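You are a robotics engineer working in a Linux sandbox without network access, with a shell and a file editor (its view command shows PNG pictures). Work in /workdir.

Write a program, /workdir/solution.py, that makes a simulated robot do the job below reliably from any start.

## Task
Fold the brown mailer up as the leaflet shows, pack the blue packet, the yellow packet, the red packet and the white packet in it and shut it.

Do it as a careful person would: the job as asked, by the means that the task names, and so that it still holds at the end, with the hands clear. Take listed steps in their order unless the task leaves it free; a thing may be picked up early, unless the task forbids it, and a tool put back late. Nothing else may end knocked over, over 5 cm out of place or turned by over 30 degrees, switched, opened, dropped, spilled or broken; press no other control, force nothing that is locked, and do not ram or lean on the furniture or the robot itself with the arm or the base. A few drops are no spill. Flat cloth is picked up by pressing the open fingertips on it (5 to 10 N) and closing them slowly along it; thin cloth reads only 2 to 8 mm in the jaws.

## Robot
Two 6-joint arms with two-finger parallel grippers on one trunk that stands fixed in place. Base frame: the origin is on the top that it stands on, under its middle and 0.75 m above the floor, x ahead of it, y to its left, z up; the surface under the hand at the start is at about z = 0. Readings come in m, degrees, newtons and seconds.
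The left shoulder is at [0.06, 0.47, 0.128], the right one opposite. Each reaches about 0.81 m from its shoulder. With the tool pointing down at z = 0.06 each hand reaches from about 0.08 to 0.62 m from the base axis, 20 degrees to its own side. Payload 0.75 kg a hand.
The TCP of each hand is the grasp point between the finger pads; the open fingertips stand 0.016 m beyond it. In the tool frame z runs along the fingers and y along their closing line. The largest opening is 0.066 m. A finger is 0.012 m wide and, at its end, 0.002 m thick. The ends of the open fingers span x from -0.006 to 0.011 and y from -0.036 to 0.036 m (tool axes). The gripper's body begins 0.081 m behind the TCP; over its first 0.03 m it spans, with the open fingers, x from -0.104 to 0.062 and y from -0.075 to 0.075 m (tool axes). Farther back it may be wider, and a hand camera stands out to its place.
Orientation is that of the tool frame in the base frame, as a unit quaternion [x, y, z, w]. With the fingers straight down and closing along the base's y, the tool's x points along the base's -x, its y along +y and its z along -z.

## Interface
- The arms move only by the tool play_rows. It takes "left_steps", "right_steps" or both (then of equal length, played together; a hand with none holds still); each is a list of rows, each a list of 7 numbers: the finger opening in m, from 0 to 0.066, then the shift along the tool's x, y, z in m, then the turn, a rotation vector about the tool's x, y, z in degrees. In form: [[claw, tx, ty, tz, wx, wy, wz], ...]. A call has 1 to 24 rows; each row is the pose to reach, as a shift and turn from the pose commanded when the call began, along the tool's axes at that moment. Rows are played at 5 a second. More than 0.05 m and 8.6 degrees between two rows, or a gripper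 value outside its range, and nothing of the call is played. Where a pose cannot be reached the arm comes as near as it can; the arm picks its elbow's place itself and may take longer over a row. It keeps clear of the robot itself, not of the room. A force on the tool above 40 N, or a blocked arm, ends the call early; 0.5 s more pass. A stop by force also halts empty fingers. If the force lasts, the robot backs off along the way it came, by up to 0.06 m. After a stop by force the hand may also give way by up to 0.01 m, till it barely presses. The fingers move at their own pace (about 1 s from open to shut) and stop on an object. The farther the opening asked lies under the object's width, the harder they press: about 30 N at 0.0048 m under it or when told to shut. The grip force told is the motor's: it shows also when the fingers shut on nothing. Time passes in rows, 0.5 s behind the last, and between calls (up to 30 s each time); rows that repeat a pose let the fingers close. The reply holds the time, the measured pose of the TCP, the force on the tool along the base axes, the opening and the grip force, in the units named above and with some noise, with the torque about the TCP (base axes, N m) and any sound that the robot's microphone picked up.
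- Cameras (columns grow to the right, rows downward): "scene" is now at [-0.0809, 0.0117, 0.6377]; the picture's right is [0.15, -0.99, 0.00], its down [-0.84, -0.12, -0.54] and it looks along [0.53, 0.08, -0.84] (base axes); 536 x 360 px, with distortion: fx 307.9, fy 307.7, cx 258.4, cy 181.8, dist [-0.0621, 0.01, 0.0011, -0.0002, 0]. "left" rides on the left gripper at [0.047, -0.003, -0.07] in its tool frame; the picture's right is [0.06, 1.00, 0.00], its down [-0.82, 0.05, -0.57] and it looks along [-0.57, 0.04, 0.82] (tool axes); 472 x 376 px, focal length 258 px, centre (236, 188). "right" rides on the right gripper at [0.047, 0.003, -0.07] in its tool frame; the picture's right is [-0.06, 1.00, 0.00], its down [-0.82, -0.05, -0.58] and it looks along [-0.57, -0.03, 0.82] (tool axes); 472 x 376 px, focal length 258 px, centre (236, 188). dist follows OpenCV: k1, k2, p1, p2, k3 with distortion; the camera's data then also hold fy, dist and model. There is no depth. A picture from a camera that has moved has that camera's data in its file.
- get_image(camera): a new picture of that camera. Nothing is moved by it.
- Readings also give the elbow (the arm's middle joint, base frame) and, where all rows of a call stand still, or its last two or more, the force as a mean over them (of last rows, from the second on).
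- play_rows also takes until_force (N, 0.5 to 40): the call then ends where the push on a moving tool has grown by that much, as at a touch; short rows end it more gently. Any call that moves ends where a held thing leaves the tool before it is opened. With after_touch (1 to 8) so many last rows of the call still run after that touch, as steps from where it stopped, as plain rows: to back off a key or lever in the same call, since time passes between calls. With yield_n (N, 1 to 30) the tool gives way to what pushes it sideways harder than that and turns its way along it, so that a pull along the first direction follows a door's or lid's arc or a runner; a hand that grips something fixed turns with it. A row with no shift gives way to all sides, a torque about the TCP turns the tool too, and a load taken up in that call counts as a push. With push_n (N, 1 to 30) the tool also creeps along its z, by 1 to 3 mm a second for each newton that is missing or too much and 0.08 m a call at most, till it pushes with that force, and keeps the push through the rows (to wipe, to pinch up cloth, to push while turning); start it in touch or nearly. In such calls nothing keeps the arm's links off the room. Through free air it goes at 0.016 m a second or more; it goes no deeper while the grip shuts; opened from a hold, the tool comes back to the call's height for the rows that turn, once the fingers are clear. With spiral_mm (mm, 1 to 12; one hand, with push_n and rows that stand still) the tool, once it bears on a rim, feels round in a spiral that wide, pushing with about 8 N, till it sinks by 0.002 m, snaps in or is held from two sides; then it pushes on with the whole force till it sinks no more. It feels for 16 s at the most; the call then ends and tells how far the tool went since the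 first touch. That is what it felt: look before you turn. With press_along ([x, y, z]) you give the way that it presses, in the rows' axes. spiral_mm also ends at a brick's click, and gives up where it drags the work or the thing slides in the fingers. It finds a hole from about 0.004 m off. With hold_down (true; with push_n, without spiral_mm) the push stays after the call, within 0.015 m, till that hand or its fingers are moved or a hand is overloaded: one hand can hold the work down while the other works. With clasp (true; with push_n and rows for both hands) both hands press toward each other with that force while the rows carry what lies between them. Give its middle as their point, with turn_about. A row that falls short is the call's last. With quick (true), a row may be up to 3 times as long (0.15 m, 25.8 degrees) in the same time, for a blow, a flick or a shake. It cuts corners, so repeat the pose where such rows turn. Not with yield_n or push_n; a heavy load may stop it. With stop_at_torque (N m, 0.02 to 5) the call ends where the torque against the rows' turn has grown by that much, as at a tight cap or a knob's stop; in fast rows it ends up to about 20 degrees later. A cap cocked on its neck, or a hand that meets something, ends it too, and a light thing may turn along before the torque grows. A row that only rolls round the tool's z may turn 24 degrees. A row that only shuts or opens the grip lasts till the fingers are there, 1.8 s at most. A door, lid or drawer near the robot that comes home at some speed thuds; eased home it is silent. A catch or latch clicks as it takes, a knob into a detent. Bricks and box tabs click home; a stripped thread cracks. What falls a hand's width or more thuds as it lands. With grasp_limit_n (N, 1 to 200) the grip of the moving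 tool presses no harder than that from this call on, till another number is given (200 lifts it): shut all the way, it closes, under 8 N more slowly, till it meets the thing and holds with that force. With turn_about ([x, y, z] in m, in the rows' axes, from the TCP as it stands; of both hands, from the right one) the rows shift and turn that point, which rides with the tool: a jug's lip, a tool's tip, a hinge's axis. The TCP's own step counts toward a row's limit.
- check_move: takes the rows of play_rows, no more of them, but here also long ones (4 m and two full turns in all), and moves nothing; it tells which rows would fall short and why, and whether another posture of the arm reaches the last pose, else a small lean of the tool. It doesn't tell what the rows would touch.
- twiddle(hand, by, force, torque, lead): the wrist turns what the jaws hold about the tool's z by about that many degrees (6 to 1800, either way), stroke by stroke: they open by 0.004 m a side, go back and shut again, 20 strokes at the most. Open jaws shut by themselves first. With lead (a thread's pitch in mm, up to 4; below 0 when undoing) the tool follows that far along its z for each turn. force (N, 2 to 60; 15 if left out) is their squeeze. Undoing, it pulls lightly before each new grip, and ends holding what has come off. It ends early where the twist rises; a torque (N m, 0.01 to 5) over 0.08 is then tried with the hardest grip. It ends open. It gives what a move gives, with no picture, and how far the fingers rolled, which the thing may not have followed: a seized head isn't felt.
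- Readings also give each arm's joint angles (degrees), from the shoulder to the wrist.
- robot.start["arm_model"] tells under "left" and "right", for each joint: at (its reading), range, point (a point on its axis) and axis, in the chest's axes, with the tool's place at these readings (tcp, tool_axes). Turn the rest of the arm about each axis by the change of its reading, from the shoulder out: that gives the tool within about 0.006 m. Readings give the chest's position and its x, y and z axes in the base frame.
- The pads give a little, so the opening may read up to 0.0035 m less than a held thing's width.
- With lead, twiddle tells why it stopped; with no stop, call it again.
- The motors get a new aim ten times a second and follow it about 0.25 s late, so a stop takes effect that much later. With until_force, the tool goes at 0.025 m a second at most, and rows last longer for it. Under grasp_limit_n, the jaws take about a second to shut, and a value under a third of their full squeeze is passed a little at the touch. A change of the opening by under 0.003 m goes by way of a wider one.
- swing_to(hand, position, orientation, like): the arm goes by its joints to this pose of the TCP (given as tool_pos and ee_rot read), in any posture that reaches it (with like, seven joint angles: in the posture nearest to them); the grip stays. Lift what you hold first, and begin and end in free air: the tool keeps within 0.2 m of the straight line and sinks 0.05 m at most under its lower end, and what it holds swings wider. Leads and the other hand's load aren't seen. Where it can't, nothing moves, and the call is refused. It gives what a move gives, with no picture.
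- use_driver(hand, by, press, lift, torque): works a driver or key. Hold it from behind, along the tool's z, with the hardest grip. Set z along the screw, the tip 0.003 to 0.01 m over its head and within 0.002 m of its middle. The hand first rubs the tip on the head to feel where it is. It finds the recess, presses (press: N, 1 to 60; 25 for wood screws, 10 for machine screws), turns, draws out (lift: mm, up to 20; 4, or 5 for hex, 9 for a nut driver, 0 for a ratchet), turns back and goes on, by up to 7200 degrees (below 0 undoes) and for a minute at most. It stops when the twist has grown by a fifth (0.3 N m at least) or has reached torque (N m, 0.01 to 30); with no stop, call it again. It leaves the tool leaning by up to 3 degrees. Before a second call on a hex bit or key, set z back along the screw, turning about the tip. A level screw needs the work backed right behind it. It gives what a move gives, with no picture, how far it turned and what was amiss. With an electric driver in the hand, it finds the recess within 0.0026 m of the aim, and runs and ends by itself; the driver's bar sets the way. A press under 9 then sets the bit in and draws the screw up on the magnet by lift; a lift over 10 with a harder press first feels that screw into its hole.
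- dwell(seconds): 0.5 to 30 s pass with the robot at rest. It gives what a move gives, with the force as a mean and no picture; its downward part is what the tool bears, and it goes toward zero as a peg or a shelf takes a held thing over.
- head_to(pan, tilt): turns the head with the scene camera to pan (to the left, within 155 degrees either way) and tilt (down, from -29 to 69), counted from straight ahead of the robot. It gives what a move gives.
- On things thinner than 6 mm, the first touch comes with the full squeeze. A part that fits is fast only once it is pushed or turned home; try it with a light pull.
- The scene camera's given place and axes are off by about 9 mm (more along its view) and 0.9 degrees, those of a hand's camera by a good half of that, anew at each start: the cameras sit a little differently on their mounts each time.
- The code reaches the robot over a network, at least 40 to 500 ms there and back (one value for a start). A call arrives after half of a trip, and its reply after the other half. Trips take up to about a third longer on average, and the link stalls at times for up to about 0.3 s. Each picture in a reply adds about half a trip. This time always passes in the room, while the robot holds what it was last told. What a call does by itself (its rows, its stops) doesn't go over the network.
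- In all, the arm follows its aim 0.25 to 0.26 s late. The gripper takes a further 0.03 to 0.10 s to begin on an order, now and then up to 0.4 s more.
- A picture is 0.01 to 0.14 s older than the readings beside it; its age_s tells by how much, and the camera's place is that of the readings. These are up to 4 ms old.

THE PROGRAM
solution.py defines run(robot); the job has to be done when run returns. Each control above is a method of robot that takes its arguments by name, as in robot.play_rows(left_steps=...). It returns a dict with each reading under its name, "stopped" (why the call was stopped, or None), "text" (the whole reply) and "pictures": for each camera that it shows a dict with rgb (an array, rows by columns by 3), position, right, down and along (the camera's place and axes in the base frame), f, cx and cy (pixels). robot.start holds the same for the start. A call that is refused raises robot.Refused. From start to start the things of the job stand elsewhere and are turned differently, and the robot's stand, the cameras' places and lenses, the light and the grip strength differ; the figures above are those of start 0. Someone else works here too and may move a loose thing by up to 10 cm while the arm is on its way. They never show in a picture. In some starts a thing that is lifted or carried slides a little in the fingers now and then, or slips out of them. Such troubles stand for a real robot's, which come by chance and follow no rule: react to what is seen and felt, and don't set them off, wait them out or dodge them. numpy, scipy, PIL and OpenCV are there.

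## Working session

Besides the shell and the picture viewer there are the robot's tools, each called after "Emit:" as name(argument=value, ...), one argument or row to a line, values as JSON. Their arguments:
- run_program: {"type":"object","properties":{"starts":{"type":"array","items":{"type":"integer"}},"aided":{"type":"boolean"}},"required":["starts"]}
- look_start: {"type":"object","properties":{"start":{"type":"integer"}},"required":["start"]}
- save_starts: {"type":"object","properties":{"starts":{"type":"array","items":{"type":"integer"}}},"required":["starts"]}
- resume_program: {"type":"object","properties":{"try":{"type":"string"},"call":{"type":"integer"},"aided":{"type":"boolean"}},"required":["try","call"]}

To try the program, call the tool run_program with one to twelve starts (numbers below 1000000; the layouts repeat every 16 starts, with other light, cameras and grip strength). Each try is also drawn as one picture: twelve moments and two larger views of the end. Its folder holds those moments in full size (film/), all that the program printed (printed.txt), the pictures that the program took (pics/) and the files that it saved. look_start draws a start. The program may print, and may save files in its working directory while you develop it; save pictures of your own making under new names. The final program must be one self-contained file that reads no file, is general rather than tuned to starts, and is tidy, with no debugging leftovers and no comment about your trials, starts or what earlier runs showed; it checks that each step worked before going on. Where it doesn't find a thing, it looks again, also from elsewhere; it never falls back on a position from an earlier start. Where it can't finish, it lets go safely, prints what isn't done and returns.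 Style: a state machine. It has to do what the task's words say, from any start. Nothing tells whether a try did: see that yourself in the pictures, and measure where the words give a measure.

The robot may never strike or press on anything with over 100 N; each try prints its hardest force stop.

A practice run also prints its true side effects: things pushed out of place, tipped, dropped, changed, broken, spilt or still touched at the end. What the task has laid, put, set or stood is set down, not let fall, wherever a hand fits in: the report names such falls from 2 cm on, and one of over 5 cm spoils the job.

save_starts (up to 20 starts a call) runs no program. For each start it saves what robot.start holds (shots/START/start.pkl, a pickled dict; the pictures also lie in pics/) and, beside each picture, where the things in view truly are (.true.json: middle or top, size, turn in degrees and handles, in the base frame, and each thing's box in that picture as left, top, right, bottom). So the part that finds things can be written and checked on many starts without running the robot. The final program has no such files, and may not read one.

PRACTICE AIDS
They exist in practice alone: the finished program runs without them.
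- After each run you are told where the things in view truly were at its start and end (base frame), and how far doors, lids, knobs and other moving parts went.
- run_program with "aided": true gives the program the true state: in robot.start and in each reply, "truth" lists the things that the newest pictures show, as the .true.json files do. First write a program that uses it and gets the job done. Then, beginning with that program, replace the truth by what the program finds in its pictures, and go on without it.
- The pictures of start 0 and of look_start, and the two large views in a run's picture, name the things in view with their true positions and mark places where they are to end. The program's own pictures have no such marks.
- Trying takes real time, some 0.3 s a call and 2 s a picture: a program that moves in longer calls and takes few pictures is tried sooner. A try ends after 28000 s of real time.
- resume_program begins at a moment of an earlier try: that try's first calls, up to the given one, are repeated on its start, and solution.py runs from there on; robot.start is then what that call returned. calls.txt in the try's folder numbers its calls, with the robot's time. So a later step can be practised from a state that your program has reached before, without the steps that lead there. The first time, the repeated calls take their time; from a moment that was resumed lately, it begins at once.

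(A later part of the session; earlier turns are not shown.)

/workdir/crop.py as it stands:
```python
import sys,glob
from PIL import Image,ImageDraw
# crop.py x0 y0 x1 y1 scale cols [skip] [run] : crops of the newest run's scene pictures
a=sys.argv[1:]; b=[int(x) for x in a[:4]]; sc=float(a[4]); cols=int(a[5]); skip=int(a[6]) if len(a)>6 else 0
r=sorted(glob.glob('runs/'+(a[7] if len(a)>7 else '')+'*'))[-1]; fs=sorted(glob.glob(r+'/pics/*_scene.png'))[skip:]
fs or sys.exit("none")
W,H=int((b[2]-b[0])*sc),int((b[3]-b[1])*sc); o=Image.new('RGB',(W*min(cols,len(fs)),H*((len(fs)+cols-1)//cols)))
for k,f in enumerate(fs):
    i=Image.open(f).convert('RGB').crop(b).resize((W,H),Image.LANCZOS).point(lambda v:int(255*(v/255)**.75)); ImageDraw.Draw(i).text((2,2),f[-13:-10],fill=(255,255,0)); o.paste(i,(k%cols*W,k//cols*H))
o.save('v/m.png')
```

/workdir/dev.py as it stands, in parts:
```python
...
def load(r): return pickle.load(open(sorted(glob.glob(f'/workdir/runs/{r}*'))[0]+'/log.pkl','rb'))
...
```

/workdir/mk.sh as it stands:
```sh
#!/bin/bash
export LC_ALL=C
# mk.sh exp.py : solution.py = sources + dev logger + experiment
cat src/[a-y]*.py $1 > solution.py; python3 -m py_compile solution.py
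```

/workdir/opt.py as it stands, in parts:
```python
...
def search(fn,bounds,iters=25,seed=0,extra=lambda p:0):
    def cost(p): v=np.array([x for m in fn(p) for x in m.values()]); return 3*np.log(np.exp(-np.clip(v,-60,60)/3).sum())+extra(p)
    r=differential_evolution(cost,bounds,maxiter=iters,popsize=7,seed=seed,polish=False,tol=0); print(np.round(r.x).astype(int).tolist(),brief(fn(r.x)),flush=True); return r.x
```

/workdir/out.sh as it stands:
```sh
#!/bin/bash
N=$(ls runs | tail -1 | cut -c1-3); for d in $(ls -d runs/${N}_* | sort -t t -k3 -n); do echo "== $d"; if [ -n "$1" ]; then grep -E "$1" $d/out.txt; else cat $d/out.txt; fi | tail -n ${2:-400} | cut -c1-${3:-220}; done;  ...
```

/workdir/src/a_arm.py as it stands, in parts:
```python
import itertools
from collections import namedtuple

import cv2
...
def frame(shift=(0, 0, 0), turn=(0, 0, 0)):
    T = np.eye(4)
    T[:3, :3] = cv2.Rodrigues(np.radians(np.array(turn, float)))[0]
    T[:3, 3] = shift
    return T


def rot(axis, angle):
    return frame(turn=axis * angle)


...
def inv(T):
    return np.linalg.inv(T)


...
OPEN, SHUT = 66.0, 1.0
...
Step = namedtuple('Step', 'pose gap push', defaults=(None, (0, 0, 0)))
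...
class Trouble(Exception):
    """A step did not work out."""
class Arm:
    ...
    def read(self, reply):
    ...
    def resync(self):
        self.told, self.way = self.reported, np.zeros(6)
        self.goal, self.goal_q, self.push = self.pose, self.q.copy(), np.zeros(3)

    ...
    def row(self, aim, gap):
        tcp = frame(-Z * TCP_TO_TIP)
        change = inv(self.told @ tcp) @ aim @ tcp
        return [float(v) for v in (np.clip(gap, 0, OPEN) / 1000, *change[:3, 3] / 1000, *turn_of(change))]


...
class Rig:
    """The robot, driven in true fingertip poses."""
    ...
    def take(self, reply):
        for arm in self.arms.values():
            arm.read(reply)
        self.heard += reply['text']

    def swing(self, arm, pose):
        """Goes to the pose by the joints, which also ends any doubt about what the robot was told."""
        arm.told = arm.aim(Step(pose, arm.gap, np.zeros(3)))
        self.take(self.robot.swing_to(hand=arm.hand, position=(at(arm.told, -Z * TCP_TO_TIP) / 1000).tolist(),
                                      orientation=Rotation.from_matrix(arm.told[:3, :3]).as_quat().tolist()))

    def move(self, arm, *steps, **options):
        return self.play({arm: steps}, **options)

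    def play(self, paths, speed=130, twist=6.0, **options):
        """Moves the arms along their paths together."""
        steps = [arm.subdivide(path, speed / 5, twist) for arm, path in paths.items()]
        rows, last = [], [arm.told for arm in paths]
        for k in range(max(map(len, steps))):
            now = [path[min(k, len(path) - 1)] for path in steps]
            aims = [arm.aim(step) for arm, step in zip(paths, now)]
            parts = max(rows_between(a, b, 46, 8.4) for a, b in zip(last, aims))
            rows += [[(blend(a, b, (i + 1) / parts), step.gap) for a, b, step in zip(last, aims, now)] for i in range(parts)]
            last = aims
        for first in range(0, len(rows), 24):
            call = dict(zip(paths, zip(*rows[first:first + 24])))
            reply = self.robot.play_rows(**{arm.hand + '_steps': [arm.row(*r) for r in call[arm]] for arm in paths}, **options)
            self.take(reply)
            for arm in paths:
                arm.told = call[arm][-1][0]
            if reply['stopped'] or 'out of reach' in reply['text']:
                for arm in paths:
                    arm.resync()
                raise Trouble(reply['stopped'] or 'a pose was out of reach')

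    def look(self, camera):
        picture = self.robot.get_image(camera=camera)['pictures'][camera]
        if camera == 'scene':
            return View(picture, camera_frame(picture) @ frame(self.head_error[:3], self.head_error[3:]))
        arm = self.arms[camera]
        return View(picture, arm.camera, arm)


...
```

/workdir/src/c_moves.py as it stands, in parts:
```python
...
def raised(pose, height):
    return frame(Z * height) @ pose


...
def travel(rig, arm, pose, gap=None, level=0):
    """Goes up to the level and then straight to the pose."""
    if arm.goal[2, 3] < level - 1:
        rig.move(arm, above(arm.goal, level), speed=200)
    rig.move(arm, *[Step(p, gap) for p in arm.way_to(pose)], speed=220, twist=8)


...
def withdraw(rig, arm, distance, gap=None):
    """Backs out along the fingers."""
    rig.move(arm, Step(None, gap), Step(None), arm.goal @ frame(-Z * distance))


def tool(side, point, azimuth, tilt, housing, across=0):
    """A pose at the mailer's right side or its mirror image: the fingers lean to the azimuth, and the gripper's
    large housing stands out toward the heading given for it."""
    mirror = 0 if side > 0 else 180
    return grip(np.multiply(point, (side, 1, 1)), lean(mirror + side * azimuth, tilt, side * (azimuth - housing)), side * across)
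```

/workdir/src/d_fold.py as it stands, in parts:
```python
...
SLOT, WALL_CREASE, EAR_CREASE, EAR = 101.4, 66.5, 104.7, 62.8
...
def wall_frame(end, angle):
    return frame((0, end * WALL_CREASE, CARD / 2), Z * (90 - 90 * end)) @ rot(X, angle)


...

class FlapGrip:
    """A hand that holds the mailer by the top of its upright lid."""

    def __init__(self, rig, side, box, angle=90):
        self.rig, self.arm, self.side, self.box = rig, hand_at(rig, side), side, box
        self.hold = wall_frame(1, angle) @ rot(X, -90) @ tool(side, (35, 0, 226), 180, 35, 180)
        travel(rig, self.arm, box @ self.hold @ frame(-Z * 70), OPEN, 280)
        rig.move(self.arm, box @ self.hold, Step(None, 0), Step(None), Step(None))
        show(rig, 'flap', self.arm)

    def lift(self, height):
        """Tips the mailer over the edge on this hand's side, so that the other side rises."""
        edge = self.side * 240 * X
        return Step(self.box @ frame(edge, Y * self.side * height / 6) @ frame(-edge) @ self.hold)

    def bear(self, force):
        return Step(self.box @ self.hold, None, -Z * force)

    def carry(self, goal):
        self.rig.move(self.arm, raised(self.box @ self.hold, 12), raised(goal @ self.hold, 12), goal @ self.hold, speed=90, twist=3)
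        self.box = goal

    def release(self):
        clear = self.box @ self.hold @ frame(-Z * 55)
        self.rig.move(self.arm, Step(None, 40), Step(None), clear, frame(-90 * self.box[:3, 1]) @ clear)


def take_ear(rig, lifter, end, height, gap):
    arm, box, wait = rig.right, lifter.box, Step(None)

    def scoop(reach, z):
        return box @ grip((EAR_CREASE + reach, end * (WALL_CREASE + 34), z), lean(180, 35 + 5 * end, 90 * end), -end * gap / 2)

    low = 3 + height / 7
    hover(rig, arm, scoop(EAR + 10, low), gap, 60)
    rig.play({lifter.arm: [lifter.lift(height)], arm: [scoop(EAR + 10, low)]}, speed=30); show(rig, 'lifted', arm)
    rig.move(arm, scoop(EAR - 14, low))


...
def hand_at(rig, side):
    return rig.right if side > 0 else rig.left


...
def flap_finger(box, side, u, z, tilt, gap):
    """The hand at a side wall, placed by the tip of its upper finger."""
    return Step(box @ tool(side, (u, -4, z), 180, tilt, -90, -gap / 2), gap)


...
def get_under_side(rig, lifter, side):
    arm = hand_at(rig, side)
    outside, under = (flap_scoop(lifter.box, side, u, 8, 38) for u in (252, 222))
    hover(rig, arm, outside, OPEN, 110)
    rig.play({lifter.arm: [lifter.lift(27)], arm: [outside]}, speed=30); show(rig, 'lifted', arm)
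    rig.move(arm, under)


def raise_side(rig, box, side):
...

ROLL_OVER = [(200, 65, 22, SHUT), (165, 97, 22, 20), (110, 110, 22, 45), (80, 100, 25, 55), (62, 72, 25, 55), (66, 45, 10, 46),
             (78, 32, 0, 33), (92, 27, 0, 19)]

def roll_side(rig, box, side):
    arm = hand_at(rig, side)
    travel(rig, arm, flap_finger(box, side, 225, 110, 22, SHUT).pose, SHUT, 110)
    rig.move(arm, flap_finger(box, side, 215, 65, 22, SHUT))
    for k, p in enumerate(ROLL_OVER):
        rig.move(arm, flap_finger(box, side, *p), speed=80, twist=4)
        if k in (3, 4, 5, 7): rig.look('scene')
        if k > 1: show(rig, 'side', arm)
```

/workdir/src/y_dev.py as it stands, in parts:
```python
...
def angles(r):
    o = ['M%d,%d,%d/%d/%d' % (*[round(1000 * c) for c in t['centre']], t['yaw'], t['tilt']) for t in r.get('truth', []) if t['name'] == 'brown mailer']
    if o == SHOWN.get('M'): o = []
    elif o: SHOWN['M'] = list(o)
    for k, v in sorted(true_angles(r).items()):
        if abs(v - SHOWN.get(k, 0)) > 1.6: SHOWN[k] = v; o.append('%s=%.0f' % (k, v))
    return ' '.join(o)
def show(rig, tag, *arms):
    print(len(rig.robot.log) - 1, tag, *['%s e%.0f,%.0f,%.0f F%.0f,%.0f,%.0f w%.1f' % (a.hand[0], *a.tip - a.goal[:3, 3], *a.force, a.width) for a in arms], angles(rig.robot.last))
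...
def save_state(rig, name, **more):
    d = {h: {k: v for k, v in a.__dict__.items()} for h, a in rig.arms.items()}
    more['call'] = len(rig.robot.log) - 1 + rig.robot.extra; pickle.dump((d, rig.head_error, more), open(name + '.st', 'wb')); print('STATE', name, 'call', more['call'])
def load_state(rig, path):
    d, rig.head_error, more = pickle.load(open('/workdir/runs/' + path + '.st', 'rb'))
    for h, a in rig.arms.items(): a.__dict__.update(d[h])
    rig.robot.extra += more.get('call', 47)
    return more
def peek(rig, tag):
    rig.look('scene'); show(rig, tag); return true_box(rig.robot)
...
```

```bash
cd /workdir && ./out.sh; python3 crop.py 190 70 450 280 1.3 3 5
```

```text
== runs/056_start0
1 start M245,73,2/-90/0 bw=58 fw=70 lbe=83 lfe=86 rbe=88 rfe=82
4 flap l e-1,-1,-2 F20,-10,3 w1.9 
7 lifted r e-0,-0,-1 F1,1,4 w65.9 M253,73,16/-89/4 bw=60
11 under M253,76,10/-89/6 bw=58 fw=76 riw=3 row=4 rwt=3
18 held M254,76,2/-89/0 bw=63 fw=70 lfe=75 row=9
19 raised r e1,-1,-0 F-6,-12,-2 w65.9 rbe=95 rfe=96 riw=6 row=92 rwt=7
23 raised lfe=72 rbe=88 rfe=87 riw=1 row=42 rwt=1
STATE raised call 152
26 ear1 l e-0,1,-2 F4,-2,-6 w0.0 fw=78
27 ear1 l e1,2,-0 F-0,0,-7 w0.0 bw=72
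28 ear2 l e-1,-1,1 F0,2,15 w28.9 bw=78 lbe=85 lfe=74
29 ear3 l e0,-1,2 F0,2,26 w20.4 bw=82 fw=83
30 pressed 
STATE pressed call 159
35 side r e1,-1,-1 F-6,-11,-2 w45.1 rbe=90 rfe=90 riw=4 row=90 rwt=5
37 side r e3,-3,-1 F-6,-12,1 w54.8 rbe=102 rfe=106 riw=13 rwt=33
39 side r e3,-3,1 F-4,-13,4 w55.9 riw=11 rwt=71
41 side r e4,-2,11 F-7,-22,15 w47.7 rbe=106 rfe=111 riw=50 row=92 rwt=56
42 side r e6,-6,5 F-6,-20,12 w31.4 rbe=94 rfe=95 riw=87
STOP 43 stopped in row 1 (right hand): the held thing left the tool; the commanded pose is now the measured one
EXC Trouble('stopped in row 1 (right hand): the held thing left the tool; the commanded pose is now the measured one') [('main', 947), ('roll_side', 835), ('move', 261), ('play', 282)]
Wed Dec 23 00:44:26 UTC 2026
```

```bash
cd /workdir && python3 - <<'E'
s=open('src/a_arm.py').read()
a=s.index("        for first in range(0, len(rows), 24):"); b=s.index("    def look(")
s=s[:a]+'''        while rows:
            call = dict(zip(paths, zip(*rows[:24])))
            reply = self.robot.play_rows(**{arm.hand + '_steps': [arm.row(*r) for r in call[arm]] for arm in paths}, **options)
            self.take(reply)
            trouble = reply['stopped'] or 'out of reach' in reply['text'] and 'a pose was out of reach'
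            slip = re.search(r'row (\\d+).*left the tool', trouble or '')
            if trouble and (carrying or not slip):
                for arm in paths:
                    arm.resync()
                    self.swing(arm, arm.pose)
                raise Trouble(trouble)
            done = min(int(slip[1]) if slip else 24, len(rows))
            for arm, (aim, _) in zip(paths, rows[done - 1]):
                arm.told = aim
                if slip:
                    self.swing(arm)
            rows = rows[done:]

'''+s[b:]
s=s.replace("def play(self, paths, speed=130, twist=6.0, **options)","def play(self, paths, speed=130, twist=6.0, carrying=False, **options)")
s=s.replace("def swing(self, arm, pose):","def swing(self, arm, pose=None):").replace("        arm.told = arm.aim(Step(pose, arm.gap, np.zeros(3)))\n","        if pose is not None:\n            arm.told = arm.aim(Step(pose, arm.gap, np.zeros(3)))\n")
s=s.replace("import itertools\n","import itertools\nimport re\n")
open('src/a_arm.py','w').write(s)
E
cat > ex/e21.py <<'E'
def main(robot):
    rig = Rig(robot); L, R = rig.left, rig.right; box = load_state(rig, '056_start0/pressed')['box']; box = peek(rig, 'start')
    for gap in (14, 8):
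        rig.move(L, Step(raised(L.goal, -3), gap, -8 * Z), Step(None, None, -8 * Z)); peek(rig, 'more'); show(rig, '', L)
    save_state(rig, 'pressed', box=box)
    roll_side(rig, box, 1)
    for p in [(96, 27, 0, 14), (100, 27, 0, 9), (101, 27, 0, 6)]:
        rig.move(R, flap_finger(box, 1, *p), Step(None)); show(rig, 'pinch', R)
    peek(rig, 'pinched'); save_state(rig, 'pinched', box=box)
    rig.move(R, Step(None, 30), Step(None), raised(R.goal, 70)); peek(rig, 'free')
E
./mk.sh ex/e21.py
```

```text
(no output)
```

Emit:
resume_program(
  try="056_start0",
  call=159,
  aided=true,
)

```text
start 0: the program ran to its end; ended at 313 s after 32 calls; force stops 0; side effects: sample box left front ear is still touched; sample box left back ear is still touched; picture: runs/057_start0/film.png
truly, at the start (base frame, m): brown mailer middle [0.141, 0.218, 0.002], turned -96.0 degrees; blue packet middle [0.536, 0.188, 0.008], turned -158.0 degrees; brown mailer inside top [0.145, 0.217, 0.003], turned -96.0 degrees; yellow packet middle [0.277, -0.032, 0.008], turned -87.0 degrees; red packet middle [0.482, 0.345, 0.008], turned 49.0 degrees; white packet middle [0.112, -0.126, 0.008], turned -33.0 degrees; leaflet middle [0.494, -0.56, 0.133], turned -90.0 degrees; large grey hook middle [0.301, -0.376, 0.005], turned -10.0 degrees; brown mailer left back ear middle [0.251, 0.342, 0.002], turned to 0.0 degrees (shut 90.0, open 0.0); brown mailer left lid wing middle [0.348, 0.319, 0.002], turned to 0.0 degrees (shut 90.0, open 0.0); brown mailer left wall top middle [0.158, 0.392, 0.002], turned to 0.0 degrees (shut 90.0, open 0.0); brown mailer left outer wall middle [0.155, 0.357, 0.002], turned to 0.0 degrees (shut 90.0, open 0.0); brown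 mailer left inner wall middle [0.162, 0.426, 0.002], turned to 0.0 degrees (shut 90.0, open 0.0); white neck cover middle [0.275, -0.26, 0.007], turned -78.0 degrees; brown mailer back wall middle [0.239, 0.208, 0.002], turned to -0.0 degrees (shut 90.0, open 0.0); brown mailer lid middle [0.335, 0.199, 0.002], turned to -0.0 degrees (shut 90.0, open 0.0)
truly, at the end (base frame, m): brown mailer middle [0.253, 0.077, 0.002], turned -89.0 degrees; brown mailer inside top [0.257, 0.077, 0.003], turned -89.0 degrees; yellow packet middle [0.385, -0.276, 0.008], turned -88.0 degrees; red packet middle [0.482, 0.345, 0.008], turned 49.0 degrees; white packet middle [0.196, -0.307, 0.016], turned 180.0 degrees; brown mailer left front ear middle [0.214, 0.189, 0.032], turned to 75.6 degrees (shut 90.0, open 0.0); brown mailer right inner wall middle [0.255, -0.045, 0.072], turned to 63.0 degrees (shut 90.0, open 0.0); brown mailer left back ear middle [0.289, 0.185, 0.033], turned to 84.8 degrees (shut 90.0, open 0.0); brown mailer left outer wall middle [0.251, 0.217, 0.002], turned to 0.6 degrees (shut 90.0, open 0.0); brown mailer right wall top middle [0.256, -0.072, 0.054], turned to 37.3 degrees (shut 90.0, open 0.0); brown mailer right lid wing middle [0.327, -0.043, 0.131], turned to 0.1 degrees (shut 90.0, open 0.0); brown mailer right front ear middle [0.218, -0.03, 0.032], turned to 87.2 degrees (shut 90.0, open 0.0); brown mailer right back ear middle [0.293, -0.029, 0.033], turned to 87.9 degrees (shut 90.0, open 0.0); brown mailer left wall top middle [0.251, 0.252, 0.002], turned to 0.3 degrees (shut 90.0, open 0.0); brown mailer right outer wall middle [0.255, -0.052, 0.026], turned to 50.6 degrees (shut 90.0, open 0.0); brown mailer left lid wing middle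 [0.323, 0.199, 0.131], turned to 0.6 degrees (shut 90.0, open 0.0)
truly, parts that move: brown mailer left back ear turns from 90 (shut) to 0 (open) degrees: 0 at the start, 0 to 89.4 on the way, 84.8 at the end; brown mailer left lid wing turns from 90 (shut) to 0 (open) degrees: 0 at the start, 0 to 0.6 on the way, 0.6 at the end; brown mailer left wall top turns from 90 (shut) to 0 (open) degrees: 0 at the start, 0 to 0.3 on the way, 0.3 at the end; brown mailer left outer wall turns from 90 (shut) to 0 (open) degrees: 0 at the start, 0 to 1.6 on the way, 0.6 at the end; brown mailer left inner wall turns from 90 (shut) to 0 (open) degrees: 0 at the start, 0 to 0.2 on the way, 0.1 at the end; brown mailer back wall turns from 90 (shut) to 0 (open) degrees: -0 at the start, -0 to 89.1 on the way, 89.1 at the end; brown mailer lid turns from 90 (shut) to 0 (open) degrees: -0 at the start, -0.1 to -0 on the way, -0.1 at the end; brown mailer left front ear turns from 90 (shut) to 0 (open) degrees: 85.5 at the start, 71.6 to 85.5 on the way, 75.6 at the end
```

```bash
cd /workdir && ./out.sh; python3 crop.py 190 70 450 280 1.3 3 5
```

```text
== runs/057_start0
1 start M254,76,2/-89/0 bw=82 fw=83 lbe=85 lfe=74 row=42
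3 more bw=86 fw=88
3  l e1,-0,0 F-2,3,20 w11.8 
5 more bw=89 fw=92
5  l e1,0,0 F1,2,19 w5.9 
STATE pressed call 168
10 side r e1,-2,-1 F-5,-11,-2 w45.1 rbe=90 rfe=90 riw=4 row=90 rwt=5
12 side r e3,-3,-1 F-6,-14,1 w54.4 riw=12 rwt=36
14 side r e4,-4,2 F-6,-18,9 w55.9 lfe=73 riw=17 rwt=67
16 side r e7,-4,4 F-5,-19,7 w46.6 rbe=92 rfe=92 riw=53 rwt=66
STOP 17 stopped in row 3 (right hand): the held thing left the tool; the commanded pose is now the measured one
18 side r e7,-3,1 F-1,-8,4 w34.0 M255,77,2/-89/0 riw=79
STOP 19 stopped in row 1 (right hand): the held thing left the tool; the commanded pose is now the measured one
21 side r e6,-2,3 F6,13,1 w16.6 M254,80,2/-89/0 lbe=88 lfe=78 rbe=90 rfe=90 riw=100 rwt=68
22 pinch r e5,-1,3 F7,14,0 w14.4 M254,81,2/-89/0 riw=105
STOP 23 stopped in row 2 (right hand): the held thing left the tool; the commanded pose is now the measured one
24 pinch r e5,-1,3 F3,6,-3 w8.5 M254,82,2/-88/0 lfe=79 riw=113
25 pinch r e5,-1,3 F-2,-8,0 w8.1 M254,82,2/-89/0
26 pinched 
STATE pinched call 189
28 free M253,77,2/-89/0 fw=89 lbe=85 lfe=76 rbe=88 rfe=87 riw=63 row=51 rwt=37
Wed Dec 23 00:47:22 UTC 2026
```

```bash
cd /workdir && sed -i 's/for gap in (14, 8):/for gap in (14,):/' ex/e21.py && sed -i "s/        if k in (3, 4, 5, 7): rig.look('scene')/        pass/" src/d_fold.py && sed -i 's/> 1.6: SHOWN/> 0.9: SHOWN/' src/y_dev.py && ./mk.sh ex/e21.py
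```

```text
(no output)
```

Emit:
resume_program(
  try="056_start0",
  call=159,
  aided=true,
)

```text
start 0: the program ran to its end; ended at 311 s after 24 calls; force stops 0; side effects: sample box left front ear is still touched; sample box left back ear is still touched; picture: runs/058_start0/film.png
truly, at the start (base frame, m): brown mailer middle [0.141, 0.218, 0.002], turned -96.0 degrees; blue packet middle [0.536, 0.188, 0.008], turned -158.0 degrees; brown mailer inside top [0.145, 0.217, 0.003], turned -96.0 degrees; yellow packet middle [0.277, -0.032, 0.008], turned -87.0 degrees; red packet middle [0.482, 0.345, 0.008], turned 49.0 degrees; white packet middle [0.112, -0.126, 0.008], turned -33.0 degrees; leaflet middle [0.494, -0.56, 0.133], turned -90.0 degrees; large grey hook middle [0.301, -0.376, 0.005], turned -10.0 degrees; brown mailer left back ear middle [0.251, 0.342, 0.002], turned to 0.0 degrees (shut 90.0, open 0.0); brown mailer left lid wing middle [0.348, 0.319, 0.002], turned to 0.0 degrees (shut 90.0, open 0.0); brown mailer left wall top middle [0.158, 0.392, 0.002], turned to 0.0 degrees (shut 90.0, open 0.0); brown mailer left outer wall middle [0.155, 0.357, 0.002], turned to 0.0 degrees (shut 90.0, open 0.0); brown mailer left inner wall middle [0.162, 0.426, 0.002], turned to 0.0 degrees (shut 90.0, open 0.0); white neck cover middle [0.275, -0.26, 0.007], turned -78.0 degrees; brown mailer back wall middle [0.239, 0.208, 0.002], turned to -0.0 degrees (shut 90.0, open 0.0); brown mailer lid middle [0.335, 0.199, 0.002], turned to -0.0 degrees (shut 90.0, open 0.0)
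truly, at the end (base frame, m): brown mailer middle [0.254, 0.08, 0.002], turned -89.0 degrees; brown mailer inside top [0.258, 0.08, 0.003], turned -89.0 degrees; yellow packet middle [0.385, -0.276, 0.008], turned -88.0 degrees; red packet middle [0.482, 0.345, 0.008], turned 49.0 degrees; white packet middle [0.196, -0.307, 0.016], turned 180.0 degrees; brown mailer right inner wall middle [0.256, -0.041, 0.075], turned to 37.8 degrees (shut 90.0, open 0.0); brown mailer left front ear middle [0.213, 0.191, 0.033], turned to 78.3 degrees (shut 90.0, open 0.0); brown mailer left back ear middle [0.291, 0.187, 0.034], turned to 88.4 degrees (shut 90.0, open 0.0); brown mailer left outer wall middle [0.251, 0.22, 0.002], turned to 0.8 degrees (shut 90.0, open 0.0); brown mailer right wall top middle [0.257, -0.067, 0.053], turned to 55.5 degrees (shut 90.0, open 0.0); brown mailer right front ear middle [0.218, -0.027, 0.033], turned to 87.1 degrees (shut 90.0, open 0.0); brown mailer right lid wing middle [0.333, -0.039, 0.131], turned to 0.1 degrees (shut 90.0, open 0.0); brown mailer right back ear middle [0.295, -0.025, 0.034], turned to 87.9 degrees (shut 90.0, open 0.0); brown mailer right outer wall middle [0.256, -0.048, 0.026], turned to 50.3 degrees (shut 90.0, open 0.0); brown mailer left wall top middle [0.25, 0.255, 0.002], turned to 0.3 degrees (shut 90.0, open 0.0); brown mailer left lid wing middle [0.328, 0.202, 0.131], turned to 0.6 degrees (shut 90.0, open 0.0)
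truly, parts that move: brown mailer left back ear turns from 90 (shut) to 0 (open) degrees: 0 at the start, 0 to 89.5 on the way, 88.4 at the end; brown mailer left lid wing turns from 90 (shut) to 0 (open) degrees: 0 at the start, 0 to 0.6 on the way, 0.6 at the end; brown mailer left wall top turns from 90 (shut) to 0 (open) degrees: 0 at the start, 0 to 0.3 on the way, 0.3 at the end; brown mailer left outer wall turns from 90 (shut) to 0 (open) degrees: 0 at the start, 0 to 0.8 on the way, 0.8 at the end; brown mailer left inner wall turns from 90 (shut) to 0 (open) degrees: 0 at the start, 0 to 0.2 on the way, 0.1 at the end; brown mailer back wall turns from 90 (shut) to 0 (open) degrees: -0 at the start, -0 to 86.2 on the way, 86.2 at the end; brown mailer lid turns from 90 (shut) to 0 (open) degrees: -0 at the start, -0 to -0 on the way, -0 at the end; brown mailer left front ear turns from 90 (shut) to 0 (open) degrees: 74.3 at the start, 72.6 to 79.1 on the way, 78.3 at the end
```

```bash
cd /workdir && ./out.sh; python3 crop.py 190 70 450 280 2 2 3
```

```text
== runs/058_start0
1 start M254,76,2/-89/0 bw=82 fw=83 lbe=85 lfe=74 riw=1 row=42 rwt=1
3 more bw=86 fw=88 lbe=84 lfe=73
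3  l e1,0,0 F-4,2,20 w11.8 
STATE pressed call 166
8 side r e1,-2,-2 F-5,-11,-3 w44.8 bw=87 rbe=90 rfe=90 riw=4 row=90 rwt=4
9 side r e2,-3,-2 F-4,-11,1 w54.8 M254,76,2/-89/1 riw=13 rwt=36
10 side r e3,-4,1 F-5,-16,5 w55.9 M254,76,2/-89/0 riw=11 rwt=73
11 side r e6,-4,2 F-5,-18,5 w47.4 riw=16 rwt=99
STOP 12 stopped in row 3 (right hand): the held thing left the tool; the commanded pose is now the measured one
13 side r e4,-2,2 F-4,-13,2 w32.9 M254,79,2/-89/0 bw=86 lbe=87 lfe=76 riw=46 rwt=98
14 side r e4,1,5 F7,16,1 w20.4 M255,82,2/-89/0 lbe=89 lfe=79 riw=64 row=89
15 pinch r e4,2,5 F7,15,2 w18.9 riw=69 rwt=94
16 pinch r e4,3,5 F4,10,-0 w18.5 M254,81,2/-89/0 riw=71 rwt=92
17 pinch r e4,2,5 F-1,-3,-0 w18.5 
18 pinched 
STATE pinched call 181
20 free M254,80,2/-89/0 fw=87 lbe=88 rbe=88 rfe=87 riw=38 row=50 rwt=56
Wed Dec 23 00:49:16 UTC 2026
```

```bash
cd /workdir && python3 - <<'E'
s=open('src/d_fold.py').read()
s=s.replace("(78, 32, 0, 33), (92, 27, 0, 19)]","(76, 24, 0, 38), (84, 13, 0, 29)]")
open('src/d_fold.py','w').write(s)
s=open('ex/e21.py').read()
s=s.replace("[(96, 27, 0, 14), (100, 27, 0, 9), (101, 27, 0, 6)]","[(89, 17, 0, 23), (94, 21, 0, 17), (100, 25, 0, 9), (100, 20, 0, 9), (100, 15, 0, 9)]")
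open('ex/e21.py','w').write(s)
E
./mk.sh ex/e21.py
```

```text
(no output)
```

Emit:
resume_program(
  try="056_start0",
  call=159,
  aided=true,
)

```text
start 0: the program ran to its end; ended at 320 s after 30 calls; force stops 0; side effects: sample box left back ear is still touched; picture: runs/059_start0/film.png
truly, at the start (base frame, m): brown mailer middle [0.141, 0.218, 0.002], turned -96.0 degrees; blue packet middle [0.536, 0.188, 0.008], turned -158.0 degrees; brown mailer inside top [0.145, 0.217, 0.003], turned -96.0 degrees; yellow packet middle [0.277, -0.032, 0.008], turned -87.0 degrees; red packet middle [0.482, 0.345, 0.008], turned 49.0 degrees; white packet middle [0.112, -0.126, 0.008], turned -33.0 degrees; leaflet middle [0.494, -0.56, 0.133], turned -90.0 degrees; large grey hook middle [0.301, -0.376, 0.005], turned -10.0 degrees; brown mailer left back ear middle [0.251, 0.342, 0.002], turned to 0.0 degrees (shut 90.0, open 0.0); brown mailer left lid wing middle [0.348, 0.319, 0.002], turned to 0.0 degrees (shut 90.0, open 0.0); brown mailer left wall top middle [0.158, 0.392, 0.002], turned to 0.0 degrees (shut 90.0, open 0.0); brown mailer left outer wall middle [0.155, 0.357, 0.002], turned to 0.0 degrees (shut 90.0, open 0.0); brown mailer left inner wall middle [0.162, 0.426, 0.002], turned to 0.0 degrees (shut 90.0, open 0.0); white neck cover middle [0.275, -0.26, 0.007], turned -78.0 degrees; brown mailer back wall middle [0.239, 0.208, 0.002], turned to -0.0 degrees (shut 90.0, open 0.0); brown mailer lid middle [0.335, 0.199, 0.002], turned to -0.0 degrees (shut 90.0, open 0.0)
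truly, at the end (base frame, m): brown mailer middle [0.254, 0.082, 0.002], turned -89.0 degrees; brown mailer inside top [0.258, 0.082, 0.003], turned -89.0 degrees; yellow packet middle [0.385, -0.276, 0.008], turned -88.0 degrees; red packet middle [0.482, 0.345, 0.008], turned 49.0 degrees; white packet middle [0.196, -0.307, 0.016], turned 180.0 degrees; brown mailer right wall top middle [0.256, -0.023, 0.065], turned to 83.4 degrees (shut 90.0, open 0.0); brown mailer left front ear middle [0.212, 0.192, 0.033], turned to 77.2 degrees (shut 90.0, open 0.0); brown mailer left back ear middle [0.29, 0.191, 0.034], turned to 82.5 degrees (shut 90.0, open 0.0); brown mailer right inner wall middle [0.256, -0.02, 0.034], turned to 95.9 degrees (shut 90.0, open 0.0); brown mailer right outer wall middle [0.256, -0.027, 0.033], turned to 89.6 degrees (shut 90.0, open 0.0); brown mailer left outer wall middle [0.25, 0.222, 0.002], turned to 0.3 degrees (shut 90.0, open 0.0); brown mailer right front ear middle [0.218, -0.024, 0.033], turned to 89.6 degrees (shut 90.0, open 0.0); brown mailer right back ear middle [0.295, -0.022, 0.034], turned to 89.5 degrees (shut 90.0, open 0.0); brown mailer right lid wing middle [0.334, -0.037, 0.131], turned to 0.1 degrees (shut 90.0, open 0.0); brown mailer left wall top middle [0.249, 0.257, 0.002], turned to 0.2 degrees (shut 90.0, open 0.0); brown mailer left lid wing middle [0.328, 0.204, 0.131], turned to 0.6 degrees (shut 90.0, open 0.0)
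truly, parts that move: brown mailer left back ear turns from 90 (shut) to 0 (open) degrees: 0 at the start, 0 to 86.7 on the way, 82.5 at the end; brown mailer left lid wing turns from 90 (shut) to 0 (open) degrees: 0 at the start, 0 to 0.6 on the way, 0.6 at the end; brown mailer left wall top turns from 90 (shut) to 0 (open) degrees: 0 at the start, 0 to 0.3 on the way, 0.2 at the end; brown mailer left outer wall turns from 90 (shut) to 0 (open) degrees: 0 at the start, 0 to 0.9 on the way, 0.3 at the end; brown mailer left inner wall turns from 90 (shut) to 0 (open) degrees: 0 at the start, 0 to 0.2 on the way, 0.1 at the end; brown mailer back wall turns from 90 (shut) to 0 (open) degrees: -0 at the start, -0 to 86.2 on the way, 86.2 at the end; brown mailer lid turns from 90 (shut) to 0 (open) degrees: -0 at the start, -0 to -0 on the way, -0 at the end; brown mailer left front ear turns from 90 (shut) to 0 (open) degrees: 74.3 at the start, 72.6 to 77.8 on the way, 77.2 at the end
```

```bash
cd /workdir && ./out.sh . 14; python3 crop.py 190 70 450 280 2 2 3
```

```text
== runs/059_start0
14 side r e4,-0,1 F2,4,6 w32.2 M255,79,2/-89/0 lbe=87 lfe=76 riw=59
STOP 15 stopped in row 2 (right hand): the held thing left the tool; the commanded pose is now the measured one
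STOP 16 stopped (right hand): the held thing left the tool; the commanded pose is now the measured one
16 pinch r e3,-2,2 F-0,-0,-0 w23.7 M254,79,2/-89/0 lbe=86 riw=82 row=89 rwt=82
17 pinch r e3,-1,-2 F4,10,-0 w19.2 riw=88 row=90 rwt=80
STOP 18 stopped in row 2 (right hand): the held thing left the tool; the commanded pose is now the measured one
19 pinch r e3,-2,-1 F7,16,-4 w8.9 M254,80,3/-89/1 bw=85 fw=87 lbe=86 lfe=78 riw=109 rwt=71
TEXT 20 ['heard: click, click']
20 pinch r e2,-1,-2 F2,4,4 w9.6 M254,81,2/-89/0 riw=98 rwt=82
STOP 21 stopped in row 1 (right hand): the held thing left the tool; the commanded pose is now the measured one
23 pinch r e2,-1,-2 F-1,-2,4 w9.2 M254,82,2/-89/0 lbe=82 riw=97 rwt=84
24 pinched 
STATE pinched call 187
26 free riw=96
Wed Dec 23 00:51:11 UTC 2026
```

```bash
cd /workdir
python3 - <<'E'
import json,glob
f=sorted(glob.glob('/workdir/shots/0/pics/*scene*.true.json'))[0]
d=json.load(open(f)); d=d if isinstance(d,list) else d.get('things',d)
for t in d:
    if 'inside' in t['name'] or 'red' in t['name'] or t['name']=='brown mailer' or 'tuck' in t['name']: print(t)
E
```

```text
{'name': 'brown mailer', 'centre': [0.141, 0.218, 0.002], 'size': [0.216, 0.133, 0.003], 'yaw': -96.0, 'tilt': 0, 'foot_top_z': [0.0, 0.003], 'box': [130, 204, 239, 279]}
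{'name': 'brown mailer inside', 'top': [0.145, 0.217, 0.003], 'size': [0.172, 0.106], 'yaw': -96.0}
{'name': 'red packet', 'centre': [0.482, 0.345, 0.008], 'size': [0.065, 0.042, 0.016], 'yaw': 49.0, 'tilt': 0, 'foot_top_z': [0.0, 0.016], 'box': [160, 110, 186, 133]}
```

```bash
cd /workdir && python3 - <<'E'
s=open('src/d_fold.py').read()
a=s.index('class FlapGrip'); b=s.index('def take_ear')
s=s[:a]+'''class Grip:
    """A hand that holds the mailer: hold is its pose there, edge how far the card reaches out on its side."""

    def __init__(self, rig, side, box, hold, edge, gap, level):
        self.rig, self.arm, self.side, self.box, self.hold, self.edge = rig, hand_at(rig, side), side, box, hold, edge
        travel(rig, self.arm, box @ hold @ frame(-Z * 70), gap, level)
        rig.move(self.arm, box @ hold, Step(None, 0), Step(None), Step(None))
        show(rig, 'grip', self.arm)

    def lift(self, height):
        """Tips the mailer over the edge on this hand's side, so that the other side rises."""
        edge = self.side * self.edge * X
        return Step(self.box @ frame(edge, Y * self.side * height / 6) @ frame(-edge) @ self.hold)

    def bear(self, force):
        return Step(self.box @ self.hold, None, -Z * force)

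    def carry(self, goal):
        self.rig.move(self.arm, raised(self.box @ self.hold, 12), raised(goal @ self.hold, 12), goal @ self.hold, speed=90, twist=3)
        self.box = goal

    def release(self):
        clear = self.box @ self.hold @ frame(-Z * 65)
        self.rig.move(self.arm, Step(None, 40), Step(None), clear, frame(-70 * self.box[:3, 1]) @ clear)


def hold_flap(rig, side, box, angle):
    return Grip(rig, side, box, wall_frame(1, angle) @ rot(X, -90) @ tool(side, (35, 0, 226), 180, 35, 180), 240, OPEN, 280)


def hold_side(rig, side, box):
    return Grip(rig, side, box, tool(side, (EAR_CREASE, -15, 34), 90, 12, -90), 110, 36, 110)


'''+s[b:]
a=s.index('ROLL_OVER =')
s=s[:a]+'''# The tip of the inner finger, the hand's tilt and its opening. It rises at the end to lift the tabs over the floor.
ROLL_OVER = [(215, 65, 22, SHUT), (200, 65, 22, SHUT), (165, 97, 22, 20), (110, 110, 22, 45), (80, 100, 25, 55), (62, 72, 25, 58),
             (66, 45, 10, 51), (76, 24, 0, 42), (84, 13, 0, 32), (89, 17, 0, 25), (94, 21, 0, 18), (100, 25, 0, 8)]


def roll_side(rig, box, side):
    arm = hand_at(rig, side)
    travel(rig, arm, flap_finger(box, side, 225, 110, 22, SHUT).pose, SHUT, 110)
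    rig.move(arm, *[flap_finger(box, side, *p) for p in ROLL_OVER[:7]], speed=80, twist=4); show(rig, 'side', arm)
    rig.move(arm, *[flap_finger(box, side, *p) for p in ROLL_OVER[7:]], Step(None), speed=25, twist=4); show(rig, 'side', arm)
    rig.move(arm, flap_finger(box, side, 100, 16, 0, 8), speed=25); show(rig, 'down', arm)
    withdraw(rig, arm, 80, 30)
'''
open('src/d_fold.py','w').write(s)
E
cat > ex/e22.py <<'E'
def main(robot):
    rig = Rig(robot); L, R = rig.left, rig.right; box = load_state(rig, '059_start0/pinched')['box']
    withdraw(rig, R, 80, 30); rig.move(L, raised(L.goal, 40)); box = peek(rig, 'start')
    g = hold_side(rig, 1, box); box = g.box = peek(rig, 'held'); g.hold = inv(box) @ R.goal
    get_under_side(rig, g, -1); rig.move(R, g.bear(6), speed=40); box = peek(rig, 'under')
    raise_side(rig, box, -1); box = peek(rig, 'raised'); roll_side(rig, box, -1)
    box = peek(rig, 'tray'); save_state(rig, 'tray', box=box)
E
python3 dry.py ex/e22.py "dict(back=87,front=87)"; ./mk.sh ex/e22.py
```

```text
[('raise_side', 824), ('main', 6)] {'l body:flap': 4}
```

Emit:
resume_program(
  try="059_start0",
  call=187,
  aided=true,
)

```text
start 0: the program ran to its end; ended at 357 s after 27 calls; force stops 0; side effects: sample box right side is still touched; sample box right inner is still touched; picture: runs/060_start0/film.png
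truly, at the start (base frame, m): brown mailer middle [0.141, 0.218, 0.002], turned -96.0 degrees; blue packet middle [0.536, 0.188, 0.008], turned -158.0 degrees; brown mailer inside top [0.145, 0.217, 0.003], turned -96.0 degrees; yellow packet middle [0.277, -0.032, 0.008], turned -87.0 degrees; red packet middle [0.482, 0.345, 0.008], turned 49.0 degrees; white packet middle [0.112, -0.126, 0.008], turned -33.0 degrees; leaflet middle [0.494, -0.56, 0.133], turned -90.0 degrees; large grey hook middle [0.301, -0.376, 0.005], turned -10.0 degrees; brown mailer left back ear middle [0.251, 0.342, 0.002], turned to 0.0 degrees (shut 90.0, open 0.0); brown mailer left lid wing middle [0.348, 0.319, 0.002], turned to 0.0 degrees (shut 90.0, open 0.0); brown mailer left wall top middle [0.158, 0.392, 0.002], turned to 0.0 degrees (shut 90.0, open 0.0); brown mailer left outer wall middle [0.155, 0.357, 0.002], turned to 0.0 degrees (shut 90.0, open 0.0); brown mailer left inner wall middle [0.162, 0.426, 0.002], turned to 0.0 degrees (shut 90.0, open 0.0); white neck cover middle [0.275, -0.26, 0.007], turned -78.0 degrees; brown mailer back wall middle [0.239, 0.208, 0.002], turned to -0.0 degrees (shut 90.0, open 0.0); brown mailer lid middle [0.335, 0.199, 0.002], turned to -0.0 degrees (shut 90.0, open 0.0)
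truly, at the end (base frame, m): brown mailer middle [0.255, 0.088, 0.002], turned -89.0 degrees; brown mailer inside top [0.259, 0.088, 0.003], turned -89.0 degrees; red packet middle [0.482, 0.345, 0.008], turned 49.0 degrees; white packet middle [0.196, -0.307, 0.016], turned 180.0 degrees; brown mailer right inner wall middle [0.257, -0.014, 0.034], turned to 95.9 degrees (shut 90.0, open 0.0); brown mailer right outer wall middle [0.257, -0.021, 0.033], turned to 89.7 degrees (shut 90.0, open 0.0); brown mailer right wall top middle [0.257, -0.017, 0.065], turned to 84.5 degrees (shut 90.0, open 0.0); brown mailer left inner wall middle [0.253, 0.208, 0.07], turned to 55.4 degrees (shut 90.0, open 0.0); brown mailer left lid wing middle [0.33, 0.21, 0.131], turned to 0.6 degrees (shut 90.0, open 0.0); brown mailer left front ear middle [0.215, 0.195, 0.034], turned to 85.5 degrees (shut 90.0, open 0.0); brown mailer left back ear middle [0.293, 0.197, 0.034], turned to 83.3 degrees (shut 90.0, open 0.0); brown mailer left outer wall middle [0.253, 0.217, 0.026], turned to 49.3 degrees (shut 90.0, open 0.0); brown mailer front wall middle [0.186, 0.087, 0.033], turned to 86.1 degrees (shut 90.0, open 0.0); brown mailer right lid wing middle [0.334, -0.031, 0.131], turned to 0.1 degrees (shut 90.0, open 0.0); brown mailer lid middle [0.332, 0.089, 0.129], turned to -0.4 degrees (shut 90.0, open 0.0); brown mailer back wall middle [0.324, 0.089, 0.033], turned to 85.5 degrees (shut 90.0, open 0.0)
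truly, parts that move: brown mailer left back ear turns from 90 (shut) to 0 (open) degrees: 0 at the start, 0 to 89.7 on the way, 83.3 at the end; brown mailer left lid wing turns from 90 (shut) to 0 (open) degrees: 0 at the start, 0 to 0.6 on the way, 0.6 at the end; brown mailer left wall top turns from 90 (shut) to 0 (open) degrees: 0 at the start, 0 to 91.9 on the way, 49.5 at the end; brown mailer left outer wall turns from 90 (shut) to 0 (open) degrees: 0 at the start, 0 to 90 on the way, 49.3 at the end; brown mailer left inner wall turns from 90 (shut) to 0 (open) degrees: 0 at the start, 0 to 108.7 on the way, 55.4 at the end; brown mailer back wall turns from 90 (shut) to 0 (open) degrees: -0 at the start, -0 to 86.2 on the way, 85.5 at the end; brown mailer lid turns from 90 (shut) to 0 (open) degrees: -0 at the start, -0.4 to -0 on the way, -0.4 at the end; brown mailer left front ear turns from 90 (shut) to 0 (open) degrees: 74.3 at the start, 72.6 to 89.7 on the way, 85.5 at the end
```

```bash
cd /workdir && ./out.sh . 24; python3 crop.py 190 70 450 280 1.6 3 3
```

```text
== runs/060_start0
3 start M254,82,2/-89/0 bw=85 fw=87 lbe=82 lfe=77 riw=96 row=90 rwt=83
6 grip r e2,-1,-2 F0,3,5 w8.5 M254,87,2/-89/0
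7 held 
11 lifted l e5,-4,8 F2,2,4 w65.9 M254,87,10/-89/4
14 under M254,86,2/-89/0 liw=4 low=8 lwt=4
15 raised l e6,-0,13 F-5,7,-4 w65.9 M254,86,3/-89/1 lbe=89 lfe=89 liw=7 low=85 lwt=8
17 raised M254,86,2/-89/0 fw=86 lbe=83 lfe=86 liw=1 low=39 lwt=1
19 side l e6,-6,13 F-5,6,0 w50.7 M255,86,2/-89/0 lbe=89 lfe=89 liw=12 low=85 lwt=92
20 side l e6,-5,12 F2,-5,-7 w14.1 M255,88,5/-89/2 liw=95 low=89 lwt=76 rwt=85
21 down l e7,-3,15 F-2,2,16 w9.6 M255,88,2/-89/0 liw=109 lwt=69
23 tray lbe=83 lfe=86 liw=55 low=49
STATE tray call 214
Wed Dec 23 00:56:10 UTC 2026
```

```bash
cd /workdir && python3 - <<'E'
s=open('src/a_arm.py').read()
s=s.replace('''                for arm in paths:
                    arm.resync()
                    self.swing(arm, arm.pose)
                raise''','''                for arm in paths:
                    arm.resync()
                for arm in self.arms.values():
                    self.swing(arm, arm.pose if arm in paths else None)
                raise''')
s=s.replace('''                if slip:
                    self.swing(arm)
''','''            for arm in self.arms.values() if slip else ():
                self.swing(arm)
''')
open('src/a_arm.py','w').write(s)
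s=open('src/d_fold.py').read()
s=s.replace("(100, 25, 0, 8)]","(100, 25, 0, 9), (103, 26, 0, 3)]").replace("side, 100, 16, 0, 8)","side, 103, 17, 0, 3)")
open('src/d_fold.py','w').write(s)
E
sed -i 's/rig.move(L, raised(L.goal, 40));/rig.swing(L, raised(L.goal, 40));/' ex/e22.py; ./mk.sh ex/e22.py
```

```text
(no output)
```

Emit:
resume_program(
  try="059_start0",
  call=187,
  aided=true,
)

```text
start 0: the program ran to its end; ended at 356 s after 27 calls; force stops 0; side effects: sample box right side is still touched; sample box right inner is still touched; picture: runs/061_start0/film.png
truly, at the start (base frame, m): brown mailer middle [0.141, 0.218, 0.002], turned -96.0 degrees; blue packet middle [0.536, 0.188, 0.008], turned -158.0 degrees; brown mailer inside top [0.145, 0.217, 0.003], turned -96.0 degrees; yellow packet middle [0.277, -0.032, 0.008], turned -87.0 degrees; red packet middle [0.482, 0.345, 0.008], turned 49.0 degrees; white packet middle [0.112, -0.126, 0.008], turned -33.0 degrees; leaflet middle [0.494, -0.56, 0.133], turned -90.0 degrees; large grey hook middle [0.301, -0.376, 0.005], turned -10.0 degrees; brown mailer left back ear middle [0.251, 0.342, 0.002], turned to 0.0 degrees (shut 90.0, open 0.0); brown mailer left lid wing middle [0.348, 0.319, 0.002], turned to 0.0 degrees (shut 90.0, open 0.0); brown mailer left wall top middle [0.158, 0.392, 0.002], turned to 0.0 degrees (shut 90.0, open 0.0); brown mailer left outer wall middle [0.155, 0.357, 0.002], turned to 0.0 degrees (shut 90.0, open 0.0); brown mailer left inner wall middle [0.162, 0.426, 0.002], turned to 0.0 degrees (shut 90.0, open 0.0); white neck cover middle [0.275, -0.26, 0.007], turned -78.0 degrees; brown mailer back wall middle [0.239,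 0.208, 0.002], turned to -0.0 degrees (shut 90.0, open 0.0); brown mailer lid middle [0.335, 0.199, 0.002], turned to -0.0 degrees (shut 90.0, open 0.0)
truly, at the end (base frame, m): brown mailer middle [0.252, 0.091, 0.002], turned -89.0 degrees; brown mailer inside top [0.256, 0.091, 0.003], turned -89.0 degrees; red packet middle [0.482, 0.345, 0.008], turned 49.0 degrees; white packet middle [0.196, -0.307, 0.016], turned 180.0 degrees; brown mailer right inner wall middle [0.254, -0.011, 0.034], turned to 95.1 degrees (shut 90.0, open 0.0); brown mailer right outer wall middle [0.254, -0.018, 0.033], turned to 89.7 degrees (shut 90.0, open 0.0); brown mailer right wall top middle [0.254, -0.014, 0.065], turned to 85.3 degrees (shut 90.0, open 0.0); brown mailer left wall top middle [0.25, 0.196, 0.065], turned to 75.5 degrees (shut 90.0, open 0.0); brown mailer left inner wall middle [0.25, 0.192, 0.035], turned to 103.6 degrees (shut 90.0, open 0.0); brown mailer left lid wing middle [0.326, 0.213, 0.131], turned to 0.6 degrees (shut 90.0, open 0.0); brown mailer left front ear middle [0.211, 0.195, 0.034], turned to 89.6 degrees (shut 90.0, open 0.0); brown mailer left back ear middle [0.289, 0.197, 0.034], turned to 89.6 degrees (shut 90.0, open 0.0); brown mailer front wall middle [0.183, 0.09, 0.033], turned to 86.0 degrees (shut 90.0, open 0.0); brown mailer right lid wing middle [0.331, -0.028, 0.131], turned to 0.1 degrees (shut 90.0, open 0.0); brown mailer lid middle [0.329, 0.092, 0.129], turned to -0.3 degrees (shut 90.0, open 0.0); brown mailer back wall middle [0.321, 0.092, 0.033], turned to 85.6 degrees (shut 90.0, open 0.0)
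truly, parts that move: brown mailer left back ear turns from 90 (shut) to 0 (open) degrees: 0 at the start, 0 to 90.5 on the way, 89.6 at the end; brown mailer left lid wing turns from 90 (shut) to 0 (open) degrees: 0 at the start, 0 to 0.6 on the way, 0.6 at the end; brown mailer left wall top turns from 90 (shut) to 0 (open) degrees: 0 at the start, 0 to 95.1 on the way, 75.5 at the end; brown mailer left outer wall turns from 90 (shut) to 0 (open) degrees: 0 at the start, 0 to 89.9 on the way, 89.7 at the end; brown mailer left inner wall turns from 90 (shut) to 0 (open) degrees: 0 at the start, 0 to 109.5 on the way, 103.6 at the end; brown mailer back wall turns from 90 (shut) to 0 (open) degrees: -0 at the start, -0 to 85.6 on the way, 85.6 at the end; brown mailer lid turns from 90 (shut) to 0 (open) degrees: -0 at the start, -0.4 to -0 on the way, -0.3 at the end; brown mailer right outer wall turns from 90 (shut) to 0 (open) degrees: 89.6 at the start, 89.6 to 90.4 on the way, 89.7 at the end
```

```bash
cd /workdir && ./out.sh . 24; python3 crop.py 190 70 450 280 1.6 3 3
```

```text
== runs/061_start0
3 start M254,82,2/-89/0 bw=85 fw=87 lbe=82 lfe=77 riw=96 row=90 rwt=83
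6 grip r e3,-1,-3 F-1,-1,3 w8.5 M254,88,2/-89/0
7 held 
11 lifted l e-1,2,-0 F2,2,6 w65.9 M253,86,2/-89/0
14 under M252,86,2/-89/0 liw=2 low=5 lwt=2 rwt=85
15 raised l e0,-0,-0 F-6,6,-3 w65.9 fw=86 lbe=89 lfe=89 liw=6 low=87 lwt=7
17 raised M252,87,2/-89/0 lbe=83 lfe=86 liw=1 low=39 lwt=1
19 side l e0,-2,2 F-4,7,3 w49.2 lbe=90 lfe=90 liw=25 low=89 lwt=95
20 side l e-2,-1,-1 F4,-7,-9 w8.5 M251,91,4/-89/2 lbe=90 liw=110 lwt=71
21 down l e-1,-1,2 F-4,4,14 w8.5 M252,91,2/-89/0 liw=108 lwt=72
23 tray liw=104 lwt=76
STATE tray call 214
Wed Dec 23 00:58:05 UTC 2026
```

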